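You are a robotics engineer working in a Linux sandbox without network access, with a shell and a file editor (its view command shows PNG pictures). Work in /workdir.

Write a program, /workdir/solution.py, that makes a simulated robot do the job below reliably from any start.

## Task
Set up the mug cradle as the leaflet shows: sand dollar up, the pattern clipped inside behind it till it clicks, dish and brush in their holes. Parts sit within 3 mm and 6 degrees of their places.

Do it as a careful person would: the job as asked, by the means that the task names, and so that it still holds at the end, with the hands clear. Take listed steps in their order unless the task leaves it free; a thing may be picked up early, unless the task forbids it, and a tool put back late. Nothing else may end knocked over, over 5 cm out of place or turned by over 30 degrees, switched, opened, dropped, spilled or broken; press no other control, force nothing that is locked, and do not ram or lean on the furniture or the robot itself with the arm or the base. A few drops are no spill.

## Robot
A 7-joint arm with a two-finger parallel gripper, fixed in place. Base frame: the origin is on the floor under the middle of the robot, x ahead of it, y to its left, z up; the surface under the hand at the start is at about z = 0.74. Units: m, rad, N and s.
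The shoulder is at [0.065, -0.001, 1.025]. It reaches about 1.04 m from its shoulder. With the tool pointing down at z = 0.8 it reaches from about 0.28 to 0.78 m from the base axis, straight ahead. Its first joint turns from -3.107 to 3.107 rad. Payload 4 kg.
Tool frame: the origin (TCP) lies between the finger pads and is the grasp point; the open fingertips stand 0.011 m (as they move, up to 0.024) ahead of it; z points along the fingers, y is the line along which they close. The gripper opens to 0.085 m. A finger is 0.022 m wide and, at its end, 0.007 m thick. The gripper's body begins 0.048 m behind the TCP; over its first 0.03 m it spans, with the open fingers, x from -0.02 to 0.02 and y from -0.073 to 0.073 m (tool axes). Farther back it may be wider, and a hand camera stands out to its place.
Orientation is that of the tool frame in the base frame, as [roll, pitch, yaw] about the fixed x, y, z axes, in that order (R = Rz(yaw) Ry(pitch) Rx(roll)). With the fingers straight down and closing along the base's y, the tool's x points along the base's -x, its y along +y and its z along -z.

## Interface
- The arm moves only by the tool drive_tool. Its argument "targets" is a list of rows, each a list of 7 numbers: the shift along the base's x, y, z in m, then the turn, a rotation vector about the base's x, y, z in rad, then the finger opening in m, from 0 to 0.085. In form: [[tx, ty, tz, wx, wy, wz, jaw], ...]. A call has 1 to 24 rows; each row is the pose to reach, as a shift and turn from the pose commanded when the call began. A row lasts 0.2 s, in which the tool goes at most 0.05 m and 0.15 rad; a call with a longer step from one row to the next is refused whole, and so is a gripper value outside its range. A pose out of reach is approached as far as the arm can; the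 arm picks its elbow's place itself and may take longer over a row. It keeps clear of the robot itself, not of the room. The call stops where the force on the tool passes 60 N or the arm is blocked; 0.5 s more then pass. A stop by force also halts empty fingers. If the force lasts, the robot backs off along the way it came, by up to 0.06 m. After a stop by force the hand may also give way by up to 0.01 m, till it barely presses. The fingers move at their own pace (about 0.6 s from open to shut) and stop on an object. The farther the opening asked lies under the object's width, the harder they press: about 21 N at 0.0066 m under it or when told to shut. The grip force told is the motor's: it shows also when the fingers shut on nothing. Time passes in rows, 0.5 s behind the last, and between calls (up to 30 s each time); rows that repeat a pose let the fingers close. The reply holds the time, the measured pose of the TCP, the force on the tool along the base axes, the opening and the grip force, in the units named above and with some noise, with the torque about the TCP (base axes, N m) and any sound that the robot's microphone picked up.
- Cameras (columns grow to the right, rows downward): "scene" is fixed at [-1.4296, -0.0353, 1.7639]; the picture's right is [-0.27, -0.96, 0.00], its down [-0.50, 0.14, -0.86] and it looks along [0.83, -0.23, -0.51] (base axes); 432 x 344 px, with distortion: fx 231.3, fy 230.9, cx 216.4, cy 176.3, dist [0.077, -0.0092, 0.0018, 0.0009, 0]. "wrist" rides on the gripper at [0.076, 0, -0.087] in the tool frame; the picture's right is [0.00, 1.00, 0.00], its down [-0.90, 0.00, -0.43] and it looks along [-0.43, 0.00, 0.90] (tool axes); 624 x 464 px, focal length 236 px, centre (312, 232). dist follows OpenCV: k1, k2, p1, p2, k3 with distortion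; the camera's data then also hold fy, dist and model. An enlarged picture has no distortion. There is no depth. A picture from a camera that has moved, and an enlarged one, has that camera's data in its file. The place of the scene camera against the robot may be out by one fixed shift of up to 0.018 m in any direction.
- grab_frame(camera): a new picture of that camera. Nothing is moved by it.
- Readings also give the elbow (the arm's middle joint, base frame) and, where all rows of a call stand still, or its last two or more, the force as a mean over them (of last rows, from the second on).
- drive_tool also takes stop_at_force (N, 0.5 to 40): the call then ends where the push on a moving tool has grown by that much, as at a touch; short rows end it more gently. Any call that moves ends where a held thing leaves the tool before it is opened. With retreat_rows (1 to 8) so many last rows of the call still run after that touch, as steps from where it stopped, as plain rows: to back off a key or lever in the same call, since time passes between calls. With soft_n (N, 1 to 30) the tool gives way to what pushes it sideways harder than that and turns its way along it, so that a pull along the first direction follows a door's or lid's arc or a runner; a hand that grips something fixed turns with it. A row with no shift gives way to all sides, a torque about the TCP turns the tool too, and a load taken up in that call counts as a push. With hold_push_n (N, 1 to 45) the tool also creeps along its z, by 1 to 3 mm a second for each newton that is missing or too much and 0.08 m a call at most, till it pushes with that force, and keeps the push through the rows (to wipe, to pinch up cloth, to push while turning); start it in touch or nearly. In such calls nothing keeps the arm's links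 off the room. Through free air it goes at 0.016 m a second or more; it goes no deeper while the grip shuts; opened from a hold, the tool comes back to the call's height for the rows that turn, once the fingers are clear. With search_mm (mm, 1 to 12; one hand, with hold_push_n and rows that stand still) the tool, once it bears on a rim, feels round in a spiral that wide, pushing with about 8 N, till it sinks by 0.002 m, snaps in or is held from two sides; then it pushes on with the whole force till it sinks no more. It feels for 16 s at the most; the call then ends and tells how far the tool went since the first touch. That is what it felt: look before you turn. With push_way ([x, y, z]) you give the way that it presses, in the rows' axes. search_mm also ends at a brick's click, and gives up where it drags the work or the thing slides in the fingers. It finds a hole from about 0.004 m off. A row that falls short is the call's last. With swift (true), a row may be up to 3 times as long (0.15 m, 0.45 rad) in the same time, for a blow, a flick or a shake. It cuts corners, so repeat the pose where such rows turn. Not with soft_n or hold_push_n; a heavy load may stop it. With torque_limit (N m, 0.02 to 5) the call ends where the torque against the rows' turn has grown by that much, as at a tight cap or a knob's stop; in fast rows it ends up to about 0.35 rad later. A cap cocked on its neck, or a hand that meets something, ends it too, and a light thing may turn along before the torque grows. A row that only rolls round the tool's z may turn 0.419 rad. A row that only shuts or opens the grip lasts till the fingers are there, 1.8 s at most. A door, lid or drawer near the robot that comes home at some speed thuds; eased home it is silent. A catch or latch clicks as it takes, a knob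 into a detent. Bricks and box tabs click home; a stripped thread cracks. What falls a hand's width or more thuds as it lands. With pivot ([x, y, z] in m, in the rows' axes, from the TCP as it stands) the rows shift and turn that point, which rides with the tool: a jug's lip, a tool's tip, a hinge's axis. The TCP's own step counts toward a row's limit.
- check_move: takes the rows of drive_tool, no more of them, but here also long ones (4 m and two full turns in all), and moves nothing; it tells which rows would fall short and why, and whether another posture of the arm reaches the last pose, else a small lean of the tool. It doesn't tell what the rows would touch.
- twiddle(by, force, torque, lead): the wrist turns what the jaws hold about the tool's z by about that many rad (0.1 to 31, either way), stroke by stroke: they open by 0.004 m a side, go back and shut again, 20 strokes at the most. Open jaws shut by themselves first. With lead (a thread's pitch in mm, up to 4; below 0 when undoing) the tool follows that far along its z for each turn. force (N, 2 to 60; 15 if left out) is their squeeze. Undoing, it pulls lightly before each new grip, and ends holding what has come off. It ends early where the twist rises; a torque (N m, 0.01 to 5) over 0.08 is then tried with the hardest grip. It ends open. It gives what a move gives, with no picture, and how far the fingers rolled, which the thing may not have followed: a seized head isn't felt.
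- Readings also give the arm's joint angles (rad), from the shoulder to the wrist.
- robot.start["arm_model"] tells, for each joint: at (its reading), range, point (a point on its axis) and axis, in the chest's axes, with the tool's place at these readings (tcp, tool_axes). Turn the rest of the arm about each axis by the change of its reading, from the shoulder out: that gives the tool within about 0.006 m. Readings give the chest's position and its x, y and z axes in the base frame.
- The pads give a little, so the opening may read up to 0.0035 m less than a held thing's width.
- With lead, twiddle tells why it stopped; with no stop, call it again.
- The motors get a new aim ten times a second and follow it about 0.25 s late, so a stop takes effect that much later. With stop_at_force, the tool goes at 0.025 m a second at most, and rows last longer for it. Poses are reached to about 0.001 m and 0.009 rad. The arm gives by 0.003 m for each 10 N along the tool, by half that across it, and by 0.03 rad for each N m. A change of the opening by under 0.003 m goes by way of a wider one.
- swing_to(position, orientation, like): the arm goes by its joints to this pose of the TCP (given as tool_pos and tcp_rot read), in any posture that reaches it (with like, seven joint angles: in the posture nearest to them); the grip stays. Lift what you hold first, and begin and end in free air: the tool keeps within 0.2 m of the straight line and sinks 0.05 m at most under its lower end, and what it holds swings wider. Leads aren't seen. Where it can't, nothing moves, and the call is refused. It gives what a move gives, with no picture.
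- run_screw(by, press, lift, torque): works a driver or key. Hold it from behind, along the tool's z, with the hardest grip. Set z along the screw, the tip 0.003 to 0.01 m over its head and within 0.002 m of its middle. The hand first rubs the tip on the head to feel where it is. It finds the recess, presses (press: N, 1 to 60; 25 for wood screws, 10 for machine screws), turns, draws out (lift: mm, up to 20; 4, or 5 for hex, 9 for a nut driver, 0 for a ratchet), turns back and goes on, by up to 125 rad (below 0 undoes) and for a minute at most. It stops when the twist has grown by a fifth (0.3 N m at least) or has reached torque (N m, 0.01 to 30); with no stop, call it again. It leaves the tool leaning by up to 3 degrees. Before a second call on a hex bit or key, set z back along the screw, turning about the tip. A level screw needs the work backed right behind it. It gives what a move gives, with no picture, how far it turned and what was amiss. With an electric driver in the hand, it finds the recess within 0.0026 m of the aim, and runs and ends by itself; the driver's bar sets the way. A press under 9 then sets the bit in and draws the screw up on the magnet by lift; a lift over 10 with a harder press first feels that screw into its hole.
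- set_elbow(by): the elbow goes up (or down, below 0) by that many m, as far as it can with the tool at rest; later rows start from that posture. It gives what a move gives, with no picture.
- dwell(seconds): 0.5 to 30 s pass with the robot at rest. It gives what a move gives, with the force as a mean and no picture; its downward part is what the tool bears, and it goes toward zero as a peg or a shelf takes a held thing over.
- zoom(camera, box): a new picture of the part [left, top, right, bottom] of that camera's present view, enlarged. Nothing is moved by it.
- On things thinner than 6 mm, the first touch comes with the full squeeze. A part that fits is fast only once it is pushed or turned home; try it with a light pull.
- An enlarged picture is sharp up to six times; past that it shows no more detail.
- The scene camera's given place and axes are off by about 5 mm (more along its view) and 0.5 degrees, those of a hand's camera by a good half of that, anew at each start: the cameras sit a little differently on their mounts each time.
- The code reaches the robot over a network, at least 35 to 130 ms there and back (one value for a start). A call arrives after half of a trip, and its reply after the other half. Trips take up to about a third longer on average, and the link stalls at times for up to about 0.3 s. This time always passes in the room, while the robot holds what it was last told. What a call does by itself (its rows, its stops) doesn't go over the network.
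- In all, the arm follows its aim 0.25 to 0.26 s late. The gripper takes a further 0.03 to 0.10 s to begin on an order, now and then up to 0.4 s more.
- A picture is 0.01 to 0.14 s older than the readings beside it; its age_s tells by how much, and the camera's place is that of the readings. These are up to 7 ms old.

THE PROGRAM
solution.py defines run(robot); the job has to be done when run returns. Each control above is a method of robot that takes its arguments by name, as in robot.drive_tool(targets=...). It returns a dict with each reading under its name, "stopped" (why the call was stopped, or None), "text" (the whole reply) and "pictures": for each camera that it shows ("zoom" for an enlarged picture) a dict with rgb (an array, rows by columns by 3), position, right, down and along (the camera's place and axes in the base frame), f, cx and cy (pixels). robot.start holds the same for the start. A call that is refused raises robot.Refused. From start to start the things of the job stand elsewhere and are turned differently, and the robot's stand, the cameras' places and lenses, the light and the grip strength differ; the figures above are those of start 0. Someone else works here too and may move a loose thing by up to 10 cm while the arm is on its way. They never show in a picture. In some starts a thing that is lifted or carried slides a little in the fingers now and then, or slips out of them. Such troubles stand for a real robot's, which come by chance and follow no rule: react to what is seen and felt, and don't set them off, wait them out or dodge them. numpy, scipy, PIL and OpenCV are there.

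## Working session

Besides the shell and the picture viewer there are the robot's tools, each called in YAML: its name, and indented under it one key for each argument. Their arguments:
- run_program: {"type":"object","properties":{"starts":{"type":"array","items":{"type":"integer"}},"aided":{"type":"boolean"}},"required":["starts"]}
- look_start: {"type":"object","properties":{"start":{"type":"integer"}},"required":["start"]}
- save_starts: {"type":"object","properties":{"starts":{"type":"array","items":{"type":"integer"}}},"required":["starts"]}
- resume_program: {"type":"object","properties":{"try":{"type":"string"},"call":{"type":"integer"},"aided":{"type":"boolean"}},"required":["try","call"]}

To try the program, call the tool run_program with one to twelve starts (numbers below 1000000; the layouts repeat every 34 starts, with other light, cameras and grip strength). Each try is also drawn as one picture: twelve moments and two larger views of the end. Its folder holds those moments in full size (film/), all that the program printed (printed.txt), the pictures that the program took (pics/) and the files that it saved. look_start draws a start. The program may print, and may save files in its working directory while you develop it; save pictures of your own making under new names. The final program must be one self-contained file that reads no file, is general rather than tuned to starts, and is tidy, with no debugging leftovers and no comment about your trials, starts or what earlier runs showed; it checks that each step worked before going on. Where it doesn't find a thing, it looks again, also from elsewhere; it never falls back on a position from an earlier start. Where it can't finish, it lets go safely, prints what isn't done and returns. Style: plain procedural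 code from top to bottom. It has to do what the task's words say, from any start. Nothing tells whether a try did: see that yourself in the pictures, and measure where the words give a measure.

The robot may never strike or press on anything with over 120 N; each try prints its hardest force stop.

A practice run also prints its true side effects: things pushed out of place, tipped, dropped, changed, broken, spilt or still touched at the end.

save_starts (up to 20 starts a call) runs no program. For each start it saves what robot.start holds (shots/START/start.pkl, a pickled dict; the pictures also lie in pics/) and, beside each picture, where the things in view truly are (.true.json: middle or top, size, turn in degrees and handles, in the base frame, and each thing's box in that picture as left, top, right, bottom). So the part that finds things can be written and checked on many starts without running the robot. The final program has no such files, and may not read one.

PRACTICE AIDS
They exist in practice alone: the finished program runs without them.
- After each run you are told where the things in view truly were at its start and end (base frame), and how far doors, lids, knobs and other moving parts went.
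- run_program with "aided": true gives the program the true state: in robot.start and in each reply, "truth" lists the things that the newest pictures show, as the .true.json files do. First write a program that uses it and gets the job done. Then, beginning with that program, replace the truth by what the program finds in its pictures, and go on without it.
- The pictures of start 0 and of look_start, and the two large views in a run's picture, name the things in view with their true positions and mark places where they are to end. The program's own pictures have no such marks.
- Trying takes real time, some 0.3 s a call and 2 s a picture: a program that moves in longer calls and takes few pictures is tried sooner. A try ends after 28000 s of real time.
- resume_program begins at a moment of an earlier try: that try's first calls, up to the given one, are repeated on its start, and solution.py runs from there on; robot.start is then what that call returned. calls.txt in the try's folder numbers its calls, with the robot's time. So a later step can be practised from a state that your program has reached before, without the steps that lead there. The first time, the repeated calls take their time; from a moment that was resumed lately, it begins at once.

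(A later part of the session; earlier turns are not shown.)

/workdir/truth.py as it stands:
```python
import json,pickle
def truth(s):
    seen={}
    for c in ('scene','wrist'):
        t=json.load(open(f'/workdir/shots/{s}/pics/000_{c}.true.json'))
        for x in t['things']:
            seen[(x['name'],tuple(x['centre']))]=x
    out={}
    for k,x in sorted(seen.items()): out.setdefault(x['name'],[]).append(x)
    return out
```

```bash
cd /workdir && cat src/55_outline.py src/56_spot.py src/60_travel.py
```

```text
# ---------------------------------------------------------------- fitting parts to pictures

def likeness(kind, rgb):
    """How well colours suit a kind of part, from 0 to 1."""
    r, g, b = np.moveaxis(rgb * state["gain"] + 1, -1, 0)
    if kind == "saddle":
        return ramp(r, 150, 115) * ramp((r - g) / r, 0.1, 0.2) * ramp((r - g) / r, 0.56, 0.48)
    if kind == "peg":
        return ramp((r - g) / r, 0.3, 0.42) * ramp(r - g, 35, 55) * ramp((g - b) / r, 0.3, 0.22)
    green = (g - r) / np.maximum(b - r, 1)
    if kind == "clip":
        return ramp((b - r) / b, 0.15, 0.35) * ramp(b - g, 3, 12) * ramp(green, 0.55, 0.45)
    handle = ramp((b - r) / b, 0.04 + r / 1500, 0.08 + r / 600) * ramp(b - g, -3, 4) * ramp(green, 0.32, 0.42)
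    return np.maximum(handle, ramp((r - b) / r, 0.62, 0.74) * ramp((g - b) / r, 0.22, 0.3))


def outline(view, pieces, pose):
    """Points of a shape that lie on its outline in a picture, their pixels and outward normals."""
    hulls, points, normals, owner = [], [], [], []
    for number, piece in enumerate(pieces):
        pixels = np.clip(project(view, apply(pose, piece)), -3e3, 3e3).astype(np.float32)
        order = cv2.convexHull(pixels, returnPoints=False).ravel()
        order = np.r_[order, order[0]]
        sides = np.diff(pixels[order], axis=0)
        outward = unit(sides[:, ::-1] * [1, -1])
        length = np.r_[0, np.cumsum(np.linalg.norm(sides, axis=1))]
        place = np.interp(np.linspace(0, length[-1], 140, endpoint=False), length, np.arange(len(order)))
        side, part = np.minimum(place.astype(int), len(sides) - 1), (place % 1)[:, None]
        points.append(piece[order[side]] * (1 - part) + piece[order[side + 1]] * part)
        normals.append(outward[side])
        owner.append(np.full(len(side), number))
        hulls.append((outward, np.sum(outward * pixels[order[:-1]], 1)))
    points, normals, owner = np.vstack(points), np.vstack(normals), np.concatenate(owner)
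    pixels = project(view, apply(pose, points))
    keep = np.ones(len(points), bool)
    for number, (outward, offset) in enumerate(hulls):
        keep &= (owner == number) | (((pixels + 2 * normals) @ outward.T - offset).max(1) > 0)
    return points[keep], pixels[keep], normals[keep]


def match_outline(view, kind, pose, reach, floor):
    points, pixels, normals = outline(view, SHAPES[kind], pose)
    shown = apply(pose, points)[:, 2] > floor
    if kind == "brush":
        shown &= abs(points[:, 2] - 113 * MM) > 13 * MM

    def colour_edge(track):
        rgb = sample(view["rgb"], track)
        like = likeness(kind, rgb)
        change = 4 * np.linalg.norm(gaussian_filter1d(rgb, 1.6, axis=1, order=1), axis=2)
        gate = np.roll(like, 10, 1) * (1 - 0.8 * np.roll(like, -12, 1))
        return change * cv2.dilate(gate, np.ones((1, 7)))

    return search_edges(view, points[shown], pixels[shown], normals[shown], reach, colour_edge, 3)


def match_rim(view, pose, reach):
    """Matches the mug's rim, which shows as a thin dark line."""
    points, radial = ring(RIM_RADIUS, MUG_HEIGHT, 120), ring(1, 0, 120) @ pose[:3, :3].T
    pixels, normals = image_normals(view, apply(pose, points), np.cross(radial, pose[:3, 2]), radial)
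    width = np.median(abs(np.sum((project(view, apply(pose, points) + 2.6 * MM * radial) - pixels) * normals, 1)))
    sigma = np.clip(width / 2.2, 0.8, 3) * 4

    def dark_line(track):
        return sigma ** 2 * gaussian_filter1d(np.log(sample(view["rgb"], track).mean(2) + 20), sigma, axis=1, order=2)

    shown = towards_camera(view, pose, points)[:, 2] > 0.3
    return search_edges(view, points[shown], pixels[shown], normals[shown], reach, dark_line, 0.04)


def towards_camera(view, pose, points):
    """Directions from points of a part to the camera, in the part's frame."""
    return unit((inverse(pose) @ view["tool"] @ state["eye"])[:3, 3] - points)


def match_emblem(view, kind, pose, reach):
    """Matches the sand dollar: white on the mug's outside, black on both sides of the clip's card."""
    points, outward, facing = emblem_edges(56 * MM if kind == "mug" else 51.4 * MM)
    if kind == "clip":
        back = inverse(CLIP_SEAT)
        points, outward, facing = apply(back, points), -outward @ back[:3, :3].T, facing @ back[:3, :3].T
    square = np.sum(towards_camera(view, pose, points) * facing, 1)
    shown = (square if kind == "mug" else abs(square)) > 0.3
    return match_edges(view, pose, (points[shown], outward[shown], facing[shown]), [-1, 0, 0], reach)


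def match_part(view, kind, pose, reach, floor):
    if kind == "mug":
        return [match_rim(view, pose, reach), match_emblem(view, kind, pose, reach)]
    if kind == "dish":
        return [match_edges(view, pose, (ring(radius * MM, 24 * MM, 60), ring(side, 0, 60), Z), [0, 0, 1], reach)
                for radius, side in ((22.1, 1), (24.9, -1))]
    return [match_outline(view, kind, pose, reach, floor)] + ([match_emblem(view, kind, pose, reach)] if kind == "clip" else [])


def fit_part(views, kind, pose, spread, pivot=None, reaches=(14, 8, 4, 2.5)):
    """Refines a part's pose and gives its agreement; spread is the leeway (mm, degrees) in the pivot's axes."""
    middle = pose @ shift(np.vstack(SHAPES[kind]).mean(0))
    pivot = middle if pivot is None else pivot
    local, values = inverse(pivot) @ pose, np.zeros(6)
    spread = np.array(spread) * np.repeat([MM, DEG], 3) + 1e-6
    floor = state["table"] + (BASE_THICK + MM) * (pose[2, 2] > 0.7)
    grain = max(1, np.mean([0.3 * MM * view["f"] / gap(view["tool"] @ state["eye"], middle)[0] for view in views]))
    for reach in np.array(reaches) * grain:
        matches = [m for view in views for m in match_part(view, kind, pose, reach, floor)]
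        values = robust_fit(lambda v: misfit(matches, pivot @ nudge(v) @ local), values, spread, reach / 4)
        pose = pivot @ nudge(values) @ local
    return pose, agreement(matches, pose, 1.5 * grain)


# ---------------------------------------------------------------- finding loose parts

@cache
def marks(kind):
    """Points that should show a part's look, and points near it that should not."""
    if kind in ("mug", "dish"):
        radius, height = (RIM_RADIUS, MUG_HEIGHT) if kind == "mug" else (23.5 * MM, 24 * MM)
        return ring(radius, height, 48), ring(radius + 8 * MM, height, 48)
    points = np.random.default_rng(0).permutation(lattice(SHAPES[kind], 3 * MM, 10 * MM))
    depth = depth_outside(SHAPES[kind], points)
    return points[depth < -MM][:60], points[(depth > 4 * MM) & (depth < 10 * MM)][:90]


def evidence(view, kind, ground):
    """How much each point of a level grid looks like the part."""
    pixels = project(view, ground)
    rgb = sample(view["rgb"], pixels)
    disc = cv2.getStructuringElement(cv2.MORPH_ELLIPSE, (5, 5))
    if kind == "mug":
        like = ramp(cv2.morphologyEx(np.log(rgb.mean(2) + 20), cv2.MORPH_BLACKHAT, disc), 0.03, 0.25)
    elif kind == "dish":
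        like = ramp(cv2.morphologyEx(np.log(rgb[..., 2] + 20), cv2.MORPH_TOPHAT, disc), 0.02, 0.15)
    else:
        like = likeness(kind, rgb)
    return np.where(sample(view["free"], pixels) > 0.99, like, np.float32(0.3))


def spot(views, kind, rest, middle, half):
    """The place near middle where a part, resting in the given way, suits all views best, with its score."""
    cell, layer = 2 * MM, 5 * MM
    inside, outside = (apply(rest, points) for points in marks(kind))
    points, centre = np.vstack([inside, outside]), inside.mean(0)
    weights = np.r_[np.full(len(inside), 1 / len(inside)), np.full(len(outside), -1 / len(outside))]
    border = int(np.linalg.norm((points - centre)[:, :2], axis=1).max() / cell) + 2
    ground = level_grid(np.r_[middle[:2], state["table"] + centre[2]], half + border * cell, cell)
    levels = np.round((points[:, 2] - centre[2]) / layer).astype(int)
    volume = {k: np.sort([evidence(view, kind, ground + Z * k * layer) for view in views], 0)[:-1].mean(0) for k in set(levels)}
    size, best = len(ground) - 2 * border, (-np.inf, None)
    turns = 360 if abs(rest[2, 2]) < 0.7 else 180 if kind == "saddle" else 1
    for degrees in range(0, turns, 5):
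        spin = turn(Z * degrees * DEG) @ shift(-centre)
        cells = np.round(apply(spin, points)[:, :2] / cell).astype(int) + border
        score = sum(w * volume[k][y:y + size, x:x + size] for w, k, (x, y) in zip(weights, levels, cells))
        _, top, _, (column, row) = cv2.minMaxLoc(score)
        if top > best[0]:
            best = (top, shift(ground[row + border, column + border]) @ spin @ rest)
    return best


def face_handle(view, pose):
    """Turns a standing mug's pose to its handle, a narrow band with two edges when seen from above."""
    angles = np.arange(720) * 0.5 * DEG
    arch = np.column_stack([np.interp(np.arange(0.5, 4, 0.15), np.arange(5), column[:5]) for column in HANDLE.T])
    spine = arch[:, 0, None] * heading(angles)[:, None] + arch[:, 2, None] * Z
    sides = []
    for side in (-1, 1):
        across = side * heading(angles + np.pi / 2)[:, None] * MM
        edge, near, far = (np.log(sample(view["rgb"], project(view, apply(pose, spine + across * d))) + 20) for d in (4, 6.5, 9))
        sides.append(np.clip(np.linalg.norm(edge - near, axis=2) - np.linalg.norm(far - near, axis=2), 0, 0.5))
    score = gaussian_filter1d(np.sqrt(sides[0] * sides[1]).mean(1), 1.5, mode="wrap")
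    return pose @ turn(Z * angles[np.argmax(score)])


def refine(views, kind, pose):
    """Fits a part that was spotted; the clip is tried facing every way."""
    if kind == "mug":
        pose, share = fit_part(views, kind, pose, (5, 5, 0.5, 0.2, 0.2, 0))
        return face_handle(max(views, key=lambda v: towards_camera(v, pose, Z * MUG_HEIGHT)[2]), pose), share
    if kind == "clip":
        block = shift(apply(pose, Z * 9 * MM))
        guesses = [block @ turn(Z * degrees * DEG) @ inverse(block) @ pose for degrees in range(0, 360, 30)]
        return max((fit_part(views, kind, guess, (3, 3, 1, 1, 1, 15)) for guess in guesses), key=lambda fit: fit[1])
    lean = 0.3 if kind == "dish" else 4
    return fit_part(views, kind, pose, (5, 5, 5, lean, lean, 5 * (kind == "saddle")))


def detect(views, name, middle, half):
    """Looks for a part near middle; notes its pose and tells whether it was found."""
    kind, fits = KINDS[name], []
    views = [uncovered(view, [other for other in KINDS if other == name or KINDS[other] != kind]) for view in views]
    spots = sorted((spot(views, kind, rest, middle, half) for rest in RESTS[kind]), key=lambda found: -found[0])
    for score, guess in spots[:2]:
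        if score > 0.25:
            pose, share = refine(views, kind, guess)
            dbg("detect", name, score, pose, share)
            if share > 0.45:
                fits.append((score + share, pose))
    if fits:
        state["seen"][name] = max(fits, key=lambda fit: fit[0])[1]
        state["lost"].discard(name)
    return bool(fits)


# ---------------------------------------------------------------- moving through free air

def obstacles(skip=()):
    clouds = [apply(pose, surface_points(KINDS[name])) for name, pose in state["seen"].items() if name not in skip]
    return np.vstack(clouds + [np.zeros((1, 3))])


def hand_boxes(opening):
    """Boxes round fingers, knuckles, palm, camera and wrist, as low and high corners in the tool frame."""
    half, tip = opening / 2, fingertip(opening)
    wide = 0.06 + 0.15 * opening
    return np.array([[(-0.011, half, tip - 0.04), (0.011, half + 0.011, tip)],
                     [(-0.011, -half - 0.011, tip - 0.04), (0.011, -half, tip)],
                     [(-0.018, half, -0.048), (0.018, half + 0.031, tip - 0.038)],
                     [(-0.018, -half - 0.031, -0.048), (0.018, -half, tip - 0.038)],
                     [(-0.02, -wide, -0.11), (0.02, wide, -0.048)],
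                     [(-0.038, -0.045, -0.15), (0.038, 0.045, -0.075)],
                     [(0.03, -0.045, -0.135), (0.098, 0.045, -0.075)],
                     [(-0.045, -0.045, -0.36), (0.045, 0.045, -0.15)]])


def box_distances(boxes, points):
    outside = np.maximum(np.maximum(boxes[:, None, 0] - points, points - boxes[:, None, 1]), 0)
    return np.sqrt(np.min(np.sum(outside ** 2, 2), 1))


def headroom(points):
    """The height of points over the boards, and over the leaflet that leans behind the cradle."""
    offset = points - state["middle"]
    behind, aside = offset @ state["back"], offset @ np.cross(Z, state["back"])
    leaflet = np.clip((behind - 0.16) * 1.37, 0, 0.28) * (abs(aside) < 0.28)
    return points[..., 2] - state["table"] - np.maximum(leaflet, BOARD_THICK)


def clearance(tool, opening, cloud):
    """How far the hand stays from the cloud and from what lies under it; the fingers may come 8 mm nearer."""
    boxes = hand_boxes(opening)
    corners = boxes[:, np.indices((2, 2, 2)).reshape(3, -1).T, np.arange(3)]
    room = np.minimum(box_distances(boxes, apply(inverse(tool), cloud)), headroom(apply(tool, corners)).min(1))
    return min(room[:2].min() + 8 * MM, room[2:].min())


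def loaded_clearance(tool, cloud):
    """The clearance of the hand together with what it holds."""
    room = clearance(tool, max(state["opening"], state["jaw"]), cloud)
    if state["held"]:
        load, part = surface_points(KINDS[state["held"]]), tool @ state["grip"]
        bounds = np.array([[piece.min(0), piece.max(0)] for piece in body(KINDS[state["held"]])])
        room = min(room, box_distances(bounds, apply(inverse(part), cloud)).min(), headroom(apply(part, load)).min())
    return room


def path_clearance(path):
    cloud = obstacles()
    return np.array([loaded_clearance(forward(joints)[0], cloud) for joints in path])


def raised(joints, height):
    """A posture like the given one with the TCP at least that high, drawn in or out as reach demands."""
    tool = forward(joints)[0]
    if tool[2, 3] >= height:
        return joints
    outward = unit((tool[:3, 3] - state["shoulder"]) * [1, 1, 0])
    for pull in (0, -0.03, 0.03, -0.06, 0.06, -0.1, -0.15):
        found = solve_joints(shift(Z * (height - tool[2, 3]) + outward * pull) @ tool, joints)
        if found is not None and found[3] > 0.3:
            return found
    return joints


def joint_path(corners, pace):
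    """Postures through the corners, a row apart, with a gentle start and end."""
    fine = np.vstack([np.linspace(a, b, 12) for a, b in zip(corners, corners[1:])])
    tools = [forward(joints)[0] for joints in fine]
    steps = np.array([gap(a, b) for a, b in zip(tools, tools[1:])]) / [0.044, 0.135]
    rows = np.r_[0, np.cumsum(np.maximum(steps.max(1), abs(np.diff(fine, axis=0)).max(1) / 0.15))] / pace
    count = int(np.ceil(rows[-1])) + 2
    speed = np.minimum(1, np.minimum(np.arange(1, count + 1), np.arange(count, 0, -1)) / 3)
    marks = np.cumsum(speed) / speed.sum() * rows[-1]
    return np.column_stack([np.interp(marks, rows, column) for column in fine.T])


def swing(robot, pose, joints):
    orientation = Rotation.from_matrix(pose[:3, :3]).as_euler("xyz")
    reply = note(robot.swing_to(position=pose[:3, 3].tolist(), orientation=orientation.tolist(), like=joints.tolist()))
    state["aim"] = state["tool"] if reply["stopped"] else pose
    check_hold(reply)


def travel(robot, pose, joints):
    """Takes the tool over everything on the table to a pose, arriving in the given posture."""
    start, best = state["joints"], (-1, None)
    ends = path_clearance([start, joints])
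    for height in (0, 0.2, 0.26, 0.32, 0.38):
        level = state["table"] + height
        path = joint_path([start, raised(start, level), raised(joints, level), joints], 0.8 if state["held"] else 1)
        tips = np.array([forward(q)[0][:3, 3] for q in path])
        away = np.linalg.norm(tips[:, None] - [state["tool"][:3, 3], pose[:3, 3]], axis=2)
        margin = np.min(path_clearance(path) - np.minimum(0.04, (ends + 0.2 * away).min(1) - 0.003))
        if margin > best[0]:
            best = (margin, path)
        if margin > 0:
            break
    path = best[1]
    poses = [forward(q)[0] for q in path[:-1]] + [pose]
    dbg("travel", len(path), height, best[0], joints)
    if start[5] * joints[5] < 0:
        for row in np.linspace(-1, len(path) - 1, len(path) // 8 + 2).astype(int)[1:]:
            swing(robot, poses[row], path[row])
    else:
        drive(robot, poses + [pose] * 2)
    if gap(state["tool"], pose)[0] > 0.003 or abs(state["joints"] - joints).max() > 0.5:
        if np.linalg.norm(state["force"]) > 25:
            raise Trouble("the arm met something on its way")
        nearest = int(np.argmin([gap(state["tool"], p) @ np.array([1, 0.3]) for p in poses]))
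        for row in np.linspace(nearest, len(path) - 1, (len(path) - nearest) // 8 + 2).astype(int)[1:]:
            swing(robot, poses[row], path[row])


def effort(joints, origin):
    """The cost of going to a posture from another."""
    return strain(joints) + 0.15 * abs(joints - origin).max() + 0.6 * (joints[5] * origin[5] < 0)


def look_from(robot, place, target, roll=None):
    """Brings the camera to a place, or as near to it as it reaches, facing the target."""
    sight = inverse(frame(state["eye"][:3, 3], [-0.2, 0, 1], X))
    cloud, best = obstacles(), (np.inf, None, None)
    for pull in (0, 0.04, -0.04, 0.08, -0.08, 0.12, 0.18, -0.14, 0.26):
        origin = place - heading(bearing(place)) * pull
        for angle in np.arange(-180, 180, 20) * DEG:
            cost = 12 * abs(pull) + (0 if roll is None else abs(angle - roll))
            tool = frame(origin, target - origin, heading(bearing(place) + angle)) @ sight
            if cost < best[0] and loaded_clearance(tool, cloud) > 0.03:
                for joints in postures(tool):
                    best = min(best, (cost + effort(joints, state["joints"]), tool, joints), key=lambda way: way[0])
    if best[1] is None:
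        raise Trouble("no place to look from is in reach")
    travel(robot, best[1], best[2])
```

```bash
cd /workdir && cat src/65_survey.py src/70_grips.py src/80_steps.py
```

```text
# ---------------------------------------------------------------- looking round

def base_corners():
    return apply(state["base"], box((-0.15, 0.15), (-0.12, 0.12), (0,)))


def part_corners(name, pose, margin=0.015):
    points = np.vstack(body(KINDS[name]))
    return apply(pose, box(*zip(points.min(0) - margin, points.max(0) + margin)))


def area(middle, half):
    return np.r_[middle[:2], state["table"]] + np.vstack([ring(half, 0), ring(half, 0.11)])


def look_round(robot, middle, height, points):
    """Three pictures of the points: from either side of the middle and from that high over it."""
    side = np.cross(Z, heading(bearing(middle)))
    side *= 1 if (state["tool"][:3, 3] - middle) @ side > 0 else -1
    views = []
    for lean in (1, 0, -1):
        offset = 0.6 * lean * side - 0.25 * abs(lean) * heading(bearing(middle)) + Z
        look_from(robot, middle + height * offset, middle)
        views.append(snap(robot, points))
    return views


def overview(robot, middle):
    """A wide picture from high up, with the row of boards running across it."""
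    look_from(robot, middle - 0.1 * heading(bearing(middle)) + 0.48 * Z, middle, 0)
    return snap(robot)


def first_sight(robot):
    """Looks for the cradle base until it is seen; gives a wide picture with the base in its middle."""
    first = bearing(state["tool"][:3, 3])
    guesses = [heading(first + degrees * DEG) * 0.55 + Z * (TABLE + BASE_THICK) for degrees in (0, -35, 35, -70, 70)]
    pose, score = spot_base(snap(robot))
    for guess in [pose[:3, 3]] * (score > 0.5) + guesses:
        state.update(middle=guess, back=heading(bearing(guess)))
        view = overview(robot, guess)
        pose, share = fit_base([view], spot_base(view)[0])
        dbg("first sight", score, pose, share)
        if share > 0.55:
            state.update(base=pose, middle=pose[:3, 3], back=heading(bearing(pose[:3, 3])))
            return view if np.linalg.norm(pose[:3, 3] - guess) < 0.06 else overview(robot, pose[:3, 3])
    raise Trouble("the cradle base is nowhere in sight")


def note_row():
    """The row of boards tells where the leaflet leans."""
    ends = [[state["seen"][name][:3, 3] for name in names if name in state["seen"]] for names in (STEPS[:4], STEPS[4:])]
    if all(ends):
        first, second = (np.mean(end, 0) for end in ends)
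        back = unit(np.cross(first - second, Z))
        state.update(middle=np.r_[(first + second)[:2] / 2, TABLE + BASE_THICK], back=back * np.sign(back @ state["back"]))


def survey(robot):
    """Finds the base, from it the camera's true place on the hand, and the parts on the boards beside it."""
    first_sight(robot)
    middle, side = state["middle"], np.cross(Z, state["back"])
    boards = {way: middle + 0.32 * way * side + 0.02 * state["back"] for way in (-1, 1)}
    base_views = [snap(robot, base_corners())]
    board_views = {way: [snap(robot, area(board, 0.22))] for way, board in boards.items()}
    for way, board in boards.items():
        look_from(robot, middle + 0.14 * way * side + 0.28 * Z, middle, -way * 80 * DEG)
        base_views.append(snap(robot, base_corners()))
        look_from(robot, board - 0.06 * heading(bearing(board)) + 0.38 * Z, board, 0)
        base_views.append(snap(robot, base_corners()))
        board_views[way].append(snap(robot, area(board, 0.22)))
    state["base"], share = fit_base(base_views, state["base"], (14, 10, 7, 4, 2, 1.5), calibrate=True)
    dbg("base", state["base"], share, state["eye"])
    if share < 0.6:
        raise Trouble("the pictures of the cradle base do not agree")
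    wood = apply(state["base"], level_grid(np.zeros(3), 0.09, 0.01))
    colour = np.median(sample(base_views[0]["rgb"], project(base_views[0], wood)), (0, 1))
    state["gain"] = (WOOD / colour).astype(np.float32)
    for name in STEPS:
        for way in (1, -1) if KINDS[name] in ("saddle", "peg") else (-1, 1):
            if detect(board_views[way], name, boards[way], 0.22):
                break
    note_row()


def find(robot, name):
    """Looks for a part, first round its last place and then all over the table."""
    side = np.cross(Z, state["back"])
    places = [state["middle"] + aside * side + behind * state["back"]
              for aside, behind in ((0.32, 0.04), (-0.32, 0.04), (0, 0), (0.5, -0.15), (-0.5, -0.15), (0, -0.15))]
    if name in state["seen"]:
        places.insert(0, state["seen"][name][:3, 3])
    state["lost"].add(name)
    for place in places:
        place = np.r_[place[:2], state["table"] + 0.04]
        if detect(look_round(robot, place, 0.33, area(place, 0.2)), name, place, 0.2):
            return
    raise Trouble(f"the {name} is nowhere in sight")


def study(robot, name):
    """Takes a close look at a loose part; tells whether it is still there."""
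    pose = state["seen"][name]
    middle = apply(pose, marks(KINDS[name])[0].mean(0))
    points = area(middle, 0.11) if name == "mug" else part_corners(name, pose, 0.025)
    return detect(look_round(robot, middle, 0.22, points), name, middle, 0.05)


def note_clip_stand():
    """The clip hangs on a steel tongue, or stands on its card and leans on that tongue."""
    clip = state["seen"]["clip"]
    hung = clip[2, 3] > state["table"] + STAND_HEIGHT - 8 * MM
    top = clip[:3, 3] - clip[:3, 1] * (0 if hung else 9.5 * MM)
    state["seen"].setdefault("clip stand", frame([*top[:2], state["table"] + STAND_HEIGHT], Z, clip[:3, 0]))


def move_base(pose):
    """Notes a new pose of the base, and of the parts that it carries."""
    for name, part in state["seen"].items():
        if np.all(abs(apply(inverse(state["base"]), part[:3, 3])[:2]) < BASE_HALF):
            state["seen"][name] = pose @ inverse(state["base"]) @ part
    state["base"] = pose


def track_base(views):
    """Corrects the base's pose from new pictures; tells whether it was seen where expected."""
    pose, share = fit_base([uncovered(view) for view in views], state["base"])
    dbg("track base", inverse(state["base"]) @ pose, share)
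    if share > 0.5:
        move_base(pose)
    return share > 0.5


def find_base(robot):
    middle = state["base"][:3, 3]
    views = look_round(robot, middle, 0.38, area(middle, 0.28))
    pose, share = max((fit_base(views, spot_base(view)[0], (10, 6, 4, 2, 1.5)) for view in views), key=lambda fit: fit[1])
    dbg("find base", pose, share)
    if share < 0.35:
        raise Trouble("the cradle base is nowhere in sight")
    move_base(pose)


# ---------------------------------------------------------------- choosing a grip

def pinch(kind, point, approach, closing):
    """The tool's pose with the middle of its pads on a point of a part."""
    return frame(point - approach * (fingertip(WIDTHS[kind]) - 0.0185), approach, np.cross(closing, approach))


def rim_grip(angle, slant, flip):
    """Pinches the mug's wall at that angle from the handle, leaning along the rim."""
    outward = heading(angle)
    along, up = np.cross(outward, Z), Z * np.cos(TAPER) + outward * np.sin(TAPER)
    point = (outward * RIM_RADIUS + Z * MUG_HEIGHT + along * 6.5 * MM * np.sin(slant)
             - up * 11 * MM * (np.cos(slant) - abs(np.sin(slant))))
    return frame(point, -up * np.cos(slant) - along * np.sin(slant), flip * (up * np.sin(slant) - along * np.cos(slant)))


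def block_grip(corner, slant, flip):
    """Pinches the clip's block with the pads' lowest corner just over its underside."""
    approach, across = Y * np.sin(slant) - Z * np.cos(slant), Y * np.cos(slant) + Z * np.sin(slant)
    point = Y * corner + Z * 2.5 * MM + across * 0.011 - approach * fingertip(WIDTHS["clip"])
    return frame(point, approach, flip * across)


@cache
def grips(kind):
    """The ways to hold a part, as a cost and the tool's pose in the part's frame, the best first."""
    found = []
    if kind == "mug":
        for angle, way, cost in ((170, 1, 0), (185, 1, 0.1), (155, 1, 0.1), (200, 1, 0.4), (30, -1, 0.6)):
            for slant in range(20, 71, 5):
                found += [(cost + ((slant - 40) / 20) ** 2 + 0.5 * (flip < 0), rim_grip(angle * DEG, way * slant * DEG, flip))
                          for flip in (1, -1)]
    elif kind == "clip":
        face = box((0,), np.linspace(-6, 6, 13), np.linspace(2, 16, 15)) * MM
        for corner in (-9, -6, -3, 0, 3):
            for slant in (0, 10, 20, 30, 40, 50, 55, 60, 64, 68, 72, 76):
                for flip in (1, -1):
                    grip = block_grip(corner * MM, slant * DEG, flip)
                    x, _, z = apply(inverse(grip), face).T
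                    missed = np.mean((abs(x) > 0.011) | (z > fingertip(WIDTHS[kind])))
                    found.append((2 * missed + ((slant - 40) / 30) ** 2 + 0.8 * (flip < 0), grip))
    else:
        for tilt in np.arange(-45, 46, 15) * DEG:
            approach = -Z * np.cos(tilt) + Y * np.sin(tilt)
            low = 0.0185 * np.cos(tilt) + 0.011 * abs(np.sin(tilt))
            points = {"saddle": [(0, -0.03, 0.04), (0, 0.03, 0.04)], "peg": [(0, 0, 0.0645)],
                      "brush": [(0, 0, 0.099)], "dish": [(0, 0, 0.0125 + low) - approach * Y * 0.0145]}[kind]
            found += [(1.5 * tilt ** 2 - 0.2 * tilt + 0.9 * rank, pinch(kind, np.array(point), approach, X))
                      for rank, point in enumerate(points)]
    return sorted(found, key=lambda grip: grip[0])


def likenesses(kind, pose):
    """The poses in which a part is the same as in the given one."""
    return [pose @ turn(Z * 2 * np.pi * k / SYMMETRY[kind]) for k in range(SYMMETRY[kind])]


def way_out(kind, pose):
    """Shifts that take the open hand off a part: first out of its grip, then up."""
    first = (pose[:3, 2] if kind in ("mug", "clip") else Z) * 0.03
    return [shift(first), shift(first + Z * (0.07 if kind == "brush" else 0.04))]


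def way_in(kind, seat):
    """Shifts at which a held part stops for a look on the way to its seat, the last one first."""
    return [shift((seat[:3, 2] if kind == "clip" else Z) * far) for far in (0.017, 0.08 if kind == "clip" else 0.07)]


def reach_options(kind, poses, grip, shifts, cloud):
    """The ways for the hand to be at a grip and at all shifts from it: cost, the part's pose, the last posture."""
    options = []
    for pose in poses:
        tools = [pose @ grip] + [eased(step @ pose @ grip) for step in shifts]
        room = min([clearance(tools[0], WIDTHS[kind], cloud)] + [clearance(tool, OPENINGS[kind], cloud) for tool in tools])
        for joints in postures(tools[0]) if room > 9 * MM else []:
            cost = 0.005 / room + strain(joints) + (0.3 / joints[3]) ** 6
            for tool in tools[1:]:
                joints = joints if joints is None else solve_joints(tool, joints)
            if joints is not None:
                options.append((cost, pose, joints))
    return options


def plan(name, pose, seat):
    """The easiest grip that takes a part from a pose to a seat, with the postures over both."""
    kind, cloud, best = KINDS[name], obstacles([name]), {"cost": np.inf}
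    for cost, grip in grips(kind):
        if cost + 0.5 > best["cost"]:
            break
        picks = reach_options(kind, likenesses(kind, pose), grip, way_out(kind, pose), cloud)
        places = picks and reach_options(kind, likenesses(kind, seat), grip, way_out(kind, seat) + way_in(kind, seat), cloud)
        for pick_cost, start, start_joints in picks:
            for place_cost, end, end_joints in places:
                total = cost + pick_cost + place_cost + effort(start_joints, state["joints"]) + effort(end_joints, start_joints)
                if total < best["cost"]:
                    best = {"cost": total, "grip": grip, "start": start, "start joints": start_joints,
                            "end": inverse(state["base"]) @ end, "end joints": end_joints}
    if "grip" not in best:
        raise Trouble(f"the {name} cannot be gripped as it lies")
    return best


# ---------------------------------------------------------------- picking and placing

def look_at_part(robot, name, pose):
    """The corrected pose of a resting part, or None where it is not seen there."""
    kind = KINDS[name]
    view = uncovered(snap(robot, part_corners(name, pose)), [name, "clip stand"])
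    spin = 3 if SYMMETRY[kind] <= 2 or pose[2, 2] < 0.7 else 0
    pivot = shift(apply(pose, marks(kind)[0].mean(0)))
    fitted, share = fit_part([view], kind, pose, (3, 3, 0, 0, 0, 0 if kind == "mug" else spin), pivot)
    dbg("look at", name, inverse(pose) @ fitted, share)
    return fitted if share > 0.4 and gap(pose, fitted)[0] < 6 * MM else None


def come_over(robot, tool, joints):
    """Travels to a pose in a posture like the given one."""
    tool = eased(tool)
    joints = solve_joints(tool, joints)
    if joints is None:
        raise Trouble("the place is out of reach")
    travel(robot, tool, joints)


def back_off(robot, kind, pose):
    start = state["aim"]
    first, second = (eased(step @ start) for step in way_out(kind, pose))
    drive(robot, line(start, first, 0.008) + line(first, second, 0.02) + [second] * 2)


def pick(robot, name, way):
    """Takes a part and lifts it, checking by sight and by touch that it is where it was."""
    kind, pose, grip = KINDS[name], way["start"], way["grip"]
    near, far = way_out(kind, pose)
    state["jaw"] = OPENINGS[kind]
    come_over(robot, far @ pose @ grip, way["start joints"])
    seen = look_at_part(robot, name, pose)
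    if seen is not None:
        move(robot, eased(near @ seen @ grip), 0.015)
        seen = None if feel(robot, seen @ grip) else look_at_part(robot, name, seen)
        if seen is not None:
            move(robot, true_aim(seen @ grip))
            set_jaw(robot, 0)
            dbg("gripped", state["opening"], state["force"])
            if abs(state["opening"] - WIDTHS[kind] + MM) > 3 * MM:
                set_jaw(robot, OPENINGS[kind])
                seen = None
        if seen is None:
            back_off(robot, kind, pose)
    if seen is None:
        state["lost"].add(name)
        raise Trouble(f"the {name} is not where it was")
    held = inverse(state["tool"]) @ seen
    state.update(held=name, grip=shift(-Y * (held @ grip)[1, 3]) @ held)
    del state["seen"][name]
    low, high = shift(Z * 0.016) @ state["aim"], eased(shift(Z * 0.07) @ state["aim"])
    drive(robot, line(state["aim"], low, 0.004) + line(low, high, 0.018))


def look_in_hand(robot):
    """Corrects the held part's place between the fingers, where it may have slid or sagged."""
    name, pose = state["held"], state["tool"] @ state["grip"]
    view = snap(robot, part_corners(name, pose))
    spread = (2, 1, 2, 2, 4, 2) if name == "mug" else (2, 0.1, 2, 0.2, 4, 0.2)
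    fitted, share = fit_part([view], KINDS[name], pose, spread, state["tool"])
    slide = np.linalg.norm(part_corners(name, fitted, 0) - part_corners(name, pose, 0), axis=1).max()
    dbg("in hand", inverse(pose) @ fitted, share, slide * 1e3)
    if share > 0.4 and (name == "mug" or slide > 2.5 * MM):
        state["grip"] = inverse(state["tool"]) @ fitted


def carry(robot, way, stop):
    """Takes the held part to a stop over its seat, following the base if that has been moved."""
    for _ in range(3):
        come_over(robot, stop @ state["base"] @ way["end"] @ inverse(state["grip"]), way["end joints"])
        if track_base([snap(robot, base_corners())]):
            return look_in_hand(robot)
        find_base(robot)
    raise Trouble("the cradle base does not stay in its place")


def lower(robot, seat):
    """Lowers the held part onto its seat until it bears; gives where it stopped, from the seat."""
    tool = seat @ inverse(state["grip"])
    move(robot, true_aim(shift(Z * 0.0125) @ tool), 0.003)
    feel(robot, true_aim(shift(Z * 0.0115) @ tool), 4)
    if not feel(robot, shift(-Z * 0.005) @ state["aim"], 4, 0.0015):
        feel(robot, shift(-Z * 0.012) @ state["aim"], 4, 0.002)
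    short = (state["tool"] @ state["grip"] - seat)[:3, 3]
    dbg("lower", short * 1e3, state["force"])
    return short


def insert(robot, seat):
    """Lowers the held part into its hole; after a touch on the rim it tries where the hole is then likeliest."""
    across = unit(np.cross(state["tool"][:3, 1], Z))
    offsets = level_grid(np.zeros(3), 5 * MM, 0.25 * MM)
    belief = (1 + (offsets @ across / (1.8 * MM)) ** 2 + (offsets @ np.cross(Z, across) / (1.1 * MM)) ** 2) ** -2.5
    for _ in range(12):
        offset = offsets.reshape(-1, 3)[np.argmax(cv2.GaussianBlur(belief, (0, 0), 2.5))]
        stop = offset + lower(robot, shift(offset) @ seat)
        dbg("   tap", stop @ seat[:3, :3] * 1e3)
        if stop[2] < HOLE_DEPTH / 2:
            return
        belief *= 1 - 0.9 * np.exp(-np.sum((offsets - stop)[..., :2] ** 2, 2) / (0.8 * MM) ** 2)
    raise Trouble(f"the {state['held']} does not go into its place")


def release(robot):
    name, pose = state["held"], state["tool"] @ state["grip"]
    state["held"], state["seen"][name] = None, pose
    set_jaw(robot, min(state["opening"] + (0.01 if name == "mug" else 0.02), WIDE))
    back_off(robot, KINDS[name], pose)


def place(robot, name, way):
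    near, far = way_in(KINDS[name], state["base"] @ way["end"])
    carry(robot, way, far)
    arrive(robot, near @ state["base"] @ way["end"] @ inverse(state["grip"]), 0.012)
    track_base([snap(robot, base_corners())])
    look_in_hand(robot)
    insert(robot, state["base"] @ way["end"])
    release(robot)


def press_clip(robot, seat):
    """Pushes the clip onto the rim till it clicks, bearing down on the mug so that it does not slide."""
    grip, down = inverse(state["grip"]), -1
    move(robot, seat @ shift(Z * 3 * MM) @ CLIP_ENTRY @ grip, 0.002)
    for depth in range(0, 24, 2):
        reply = drive(robot, [seat @ shift(np.array([0, down, -depth]) * MM) @ grip] * 4)
        force = seat[:3, :3].T @ reply.get("mean force", state["force"])
        dbg("press", depth, down, force, reply.get("heard"))
        if "snap" in str(reply.get("heard")):
            return True
        if force[2] > 20 or (down > 6 and force[1] > -2):
            break
        down += np.clip((min(1.6 * force[2] + 7, 24) + force[1]) / 5, -2, 2)
    return False


def clip_on(robot, way):
    """Slides the card into the mug, clicks the clip home and sets the mug back on its saddles."""
    near, far = way_in("clip", state["base"] @ way["end"])
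    carry(robot, way, far)
    for stop, low in ((far, 5 * MM), (near, 0)):
        mug = look_at_part(robot, "mug", state["seen"]["mug"])
        if mug is None:
            state["lost"].add("mug")
            raise Trouble("the mug is not where it was")
        state["seen"]["mug"] = mug
        arrive(robot, eased(stop @ mug @ CLIP_SEAT @ shift(Y * low) @ CLIP_ENTRY @ inverse(state["grip"])), 0.01)
    if not press_clip(robot, mug @ CLIP_SEAT):
        arrive(robot, eased(far @ mug @ CLIP_SEAT @ inverse(state["grip"])), 0.005)
        raise Trouble("the clip did not click")
    state.update(held="mug", grip=state["grip"] @ inverse(CLIP_SEAT), clicked=True)
    del state["seen"]["mug"]
    arrive(robot, shift(Z * 0.012) @ mug @ inverse(state["grip"]), 0.003)
    track_base([snap(robot, base_corners())])
    look_in_hand(robot)
    lower(robot, state["base"] @ SEATS["mug"])
    release(robot)


# ---------------------------------------------------------------- checking the work

def seat_of(name):
    return state["seen"]["mug"] @ CLIP_SEAT if name == "clip" else state["base"] @ SEATS[name]


def misplacement(name):
    """How far a part is from its place, as a share of what the task allows."""
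    if name in state["lost"] or (name == "clip" and not state["clicked"]):
        return np.inf
    kind, pose = KINDS[name], state["seen"][name]
    seat = min(likenesses(kind, seat_of(name)), key=lambda twin: gap(twin, pose)[1])
    middle = Z * np.vstack(SHAPES[kind])[:, 2].max() / 2
    angle = gap(seat, pose)[1] if SYMMETRY[kind] <= 2 else angle_between(seat[:3, 2], pose[:3, 2])
    distance = max(gap(seat, pose)[0], np.linalg.norm(apply(seat, middle) - apply(pose, middle)))
    return max(distance / (3 * MM), angle / (6 * DEG))


def inspect(robot, names):
    """Measures from three sides how the named parts sit on the base."""
    middle = state["base"][:3, 3] + Z * 0.04
    for _ in range(3):
        views = look_round(robot, middle, 0.3, area(middle, 0.15))
        if track_base(views):
            break
        find_base(robot)
        middle = state["base"][:3, 3] + Z * 0.04
    for name in names:
        if name == "clip":
            state["seen"][name] = seat_of(name)
        skip = ["mug", "clip"] if name in ("mug", "clip") else [name]
        pose, share = fit_part([uncovered(view, skip) for view in views], KINDS[name], state["seen"][name], (3, 3, 3, 4, 4, 4))
        dbg("inspect", name, inverse(seat_of(name)) @ pose, share)
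        if share > 0.4:
            state["seen"][name] = pose
        else:
            state["lost"].add(name)


def install(robot, name):
    """One step of the leaflet."""
    if name in state["lost"]:
        find(robot, name)
    if name in ("mug", "clip") and state["seen"][name][2, 2] > 0.7 and not study(robot, name):
        state["lost"].add(name)
        raise Trouble(f"the {name} is not where it was")
    if name == "clip":
        note_clip_stand()
    way = plan(name, state["seen"][name], seat_of(name))
    dbg("PLAN", name, way["cost"], way["grip"], way["start joints"], way["end joints"])
    pick(robot, name, way)
    if name == "clip":
        clip_on(robot, way)
    else:
        place(robot, name, way)
    if name in ("mug", "clip", "brush") or look_at_part(robot, name, state["seen"][name]) is None:
        inspect(robot, STEPS[:STEPS.index(name) + 1])


def run(robot):
    begin(robot)
    survey(robot)
    for name in STEPS:
        for _ in range(3):
            try:
                install(robot, name)
                break
            except Trouble as trouble:
                dbg("TROUBLE", trouble)
                if state["held"]:
                    return
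        else:
            return
    dbg([round(misplacement(name), 2) for name in STEPS])
```

```bash
cd /workdir && cat dev.py t2.py kin.py show.py; ls runs | tail -8
```

```text
import glob,pickle,types,time,sys,os
import numpy as np
np.set_printoptions(precision=2,suppress=True,linewidth=200)
for f in sorted(glob.glob('/workdir/src/[0-9]*.py')): exec(compile(open(f).read(),f,'exec'))
from truth import truth
def start(s):
    d=pickle.load(open(f'/workdir/shots/{s}/start.pkl','rb')); begin(types.SimpleNamespace(start=d)); return d
def sheet(ims,cols,w=None,f='/workdir/pics/a.png'):
    ims=[np.clip(i,0,255).astype('u1') for i in ims]
    ims=[np.dstack([i]*3) if i.ndim==2 else i for i in ims]
    if w: ims=[cv2.resize(i,(w,int(i.shape[0]*w/i.shape[1])),interpolation=cv2.INTER_AREA) for i in ims]
    h=max(i.shape[0] for i in ims); w=max(i.shape[1] for i in ims)
    W=np.zeros((h*-(-len(ims)//cols),w*cols,3),'u1')
    for k,i in enumerate(ims): W[h*(k//cols):h*(k//cols)+i.shape[0],w*(k%cols):w*(k%cols)+i.shape[1]]=i
    cv2.imwrite(f,W[...,::-1])
def pp(T): return f"{np.round(T[:3,3]*1000,1)} {np.round(Rotation.from_matrix(T[:3,:3]).as_euler('xyz',degrees=True),1)}"
NAMES={'saddle':'notched saddle','peg':'red peg','dish':'paint dish','brush':'chubby blue brush','clip':'pattern clip','mug':'frosted glass mug'}
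def tpose(kind,x):
    T=shift([*x['centre'][:2],x['foot_top_z'][0]])@turn(Z*x['yaw']*DEG)
    if kind=='clip': T=T@shift([0,-0.002,0.063])
    if kind=='mug': T=T@shift([0.0205,0,0])@turn(Z*np.pi)
    return T
def loadrun(D):
    if not os.path.isdir(D): D=glob.glob(f'/workdir/runs/{D}*')[0]
    return pickle.load(open(D+'/views.pkl','rb'))
def getview(V,i,setstate=True):
    r=V[i]
    if setstate: state.update(pickle.loads(r['state']))
    v=make_view({**r['pic'],'rgb':cv2.imdecode(r['png'],1)},r['tool'],r['opening']); v['truth']=r['truth']; v['id']=i; return v
def draw(v,kind,pose,col=(0,255,0),im=None):
    im=v['rgb'].copy() if im is None else im
    for p in outline(v,SHAPES[kind],pose)[1]: cv2.circle(im,(int(p[0]*8),int(p[1]*8)),4,col,-1,shift=3)
    return im
def calrun(s):
    V=loadrun(f'016_start{s}'); vs=[getview(V,i) for i in range(14)]
    B,a=fit_base([vs[i] for i in (1,4,5,7,8)],state['base'],(14,10,7,4,2,1.5),True); state['base']=B
    wood=apply(B,box(np.linspace(-0.12,0.12,20),np.linspace(-0.09,0.09,20),(0,)))
    state['gain']=(np.array([213,165,112])/np.median(sample(vs[1]['rgb'],project(vs[1],wood)[None])[0],0)).astype(np.float32)
    return vs
def dbg(*a): print('   ',' '.join(pp(x) if isinstance(x,np.ndarray) and x.shape==(4,4) else (f'{x:.3g}' if isinstance(x,(float,np.floating)) else str(x)) for x in a))
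from dev import *
def card_pts(p):
    top,bot,w0,w1,r0,r1,yc=p
    u=np.linspace(-1,1,41)[1:-1]; o=np.ones_like(u); h=u[::2]; g=o[::2]
    a=np.r_[u,g,-u,-g]; d=(np.r_[-o,h,o,-h]+1)/2
    def P(a,d):
        r=r0+(r1-r0)*d; an=a*(w0+(w1-w0)*d)/r
        return np.column_stack([r*np.sin(an),yc-r*np.cos(an),-(top+(bot-top)*d)])*MM
    pts=P(a,d); tan=unit(P(a+1e-3*np.r_[o,0*g,-o,0*g],d+1e-3*np.r_[0*o,g,0*o,-g])-pts); return pts,tan
def match_card(v,pose,reach,p):
    pts,tan=card_pts(p); t=tan@pose[:3,:3].T
    px,n=image_normals(v,apply(pose,pts),t,Z)
    return search_edges(v,pts,px,n,reach,lambda tr:4*np.linalg.norm(gaussian_filter1d(sample(v['rgb'],tr),1.6,axis=1,order=1),axis=2),4)
if __name__=='__main__':
    ims=[]; p=[4,62,29.5,29.5,51,46,54.4]
    V=loadrun('020_start3')
    getview(V,54); P=state['seen']['clip']
    for i in (51,53,54,55):
        v=getview(V,i); px=np.vstack([outline(v,SHAPES['clip'],P)[1][::3],project(v,apply(P,card_pts(p)[0]))]); lo=px.min(0)-15; s=800/np.ptp(px,axis=0).max()*0.9
        im=cv2.warpAffine(v['rgb'],np.array([[s,0,-s*lo[0]],[0,s,-s*lo[1]]]),(800,800))
        for q in (px-lo)*s: cv2.circle(im,(int(q[0]*8),int(q[1]*8)),12,(0,255,0),-1,shift=3)
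        ims.append(im)
    sheet(ims,4,480)
# offline planning test over the layouts
from dev import *
def dbg(*a): pass
import dev; dev.dbg=dbg
REL={}
for s in map(int,sys.argv[1:]) if sys.argv[1:] else range(34):
    start(s); t=truth(s)
    if 'cradle base' not in t: print(s,'no base'); continue
    b=t['cradle base'][0]; B=shift([*b['centre'][:2],0.76])@turn(Z*b['yaw']*DEG); state.update(base=B,middle=B[:3,3],back=heading(bearing(B[:3,3])))
    L={k:[tpose(k,x) for x in t.get(n,[])] for k,n in NAMES.items()}
    for n in STEPS:
        if L[KINDS[n]]: state['seen'][n]=L[KINDS[n]].pop(0)
    if 'clip' in state['seen']:
        c=state['seen']['clip']; state['seen']['clip']=c@turn(X*(-5.7 if c[2,3]>0.83 else 2)*DEG); note_clip_stand()
    note_row(); out=[]; t0=time.time()
    state['joints']=postures(frame(B[:3,3]+Z*0.25,-Z,state['back']))[0]
    for n in STEPS:
        if n in state['seen']:
            try:
                w=plan(n,state['seen'][n],seat_of(n)); state['joints']=w['end joints']
                out.append(f"{w['cost']:.1f}/{np.degrees(angle_between(w['grip'][:3,2],-Z))*np.sign(w['grip'][2,0]+1e-6):.0f}{'F' if min(w['start joints'][5],w['end joints'][5])<0 else ''}"+(f"(q4 {min(w['start joints'][3],w['end joints'][3]):.1f})" if min(w['start joints'][3],w['end joints'][3])<0.5 else ''))
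            except Trouble: out.append('XXX')
        else: out.append('?')
        state['seen'][n]=seat_of(n)
    print(s,' '.join(f'{o:9}' for o in out),f'{time.time()-t0:.0f}s',flush=True)
from dev import *
V=loadrun(sys.argv[1]); ims=[]
for i in sys.argv[4:]:
    im=cv2.imdecode(V[int(i)]['png'],1); cv2.putText(im,i,(5,25),0,0.9,(255,0,255),2); ims.append(im)
sheet(ims,int(sys.argv[2]),int(sys.argv[3]))
016_start6
016_start7
017_start6
018_start6
019_start6
020_start2
020_start3
020_start6
```

View /workdir/start0/pics/000_scene.png

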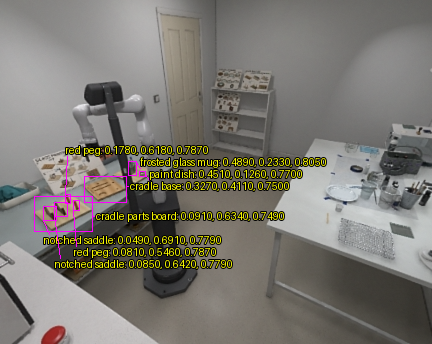

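```bash
cd /workdir && python3 show.py 020_start3 3 620 51 52 53 54 55 57 && cat truth.py
```

```text
import json,pickle
def truth(s):
    seen={}
    for c in ('scene','wrist'):
        t=json.load(open(f'/workdir/shots/{s}/pics/000_{c}.true.json'))
        for x in t['things']:
            seen[(x['name'],tuple(x['centre']))]=x
    out={}
    for k,x in sorted(seen.items()): out.setdefault(x['name'],[]).append(x)
    return out
```

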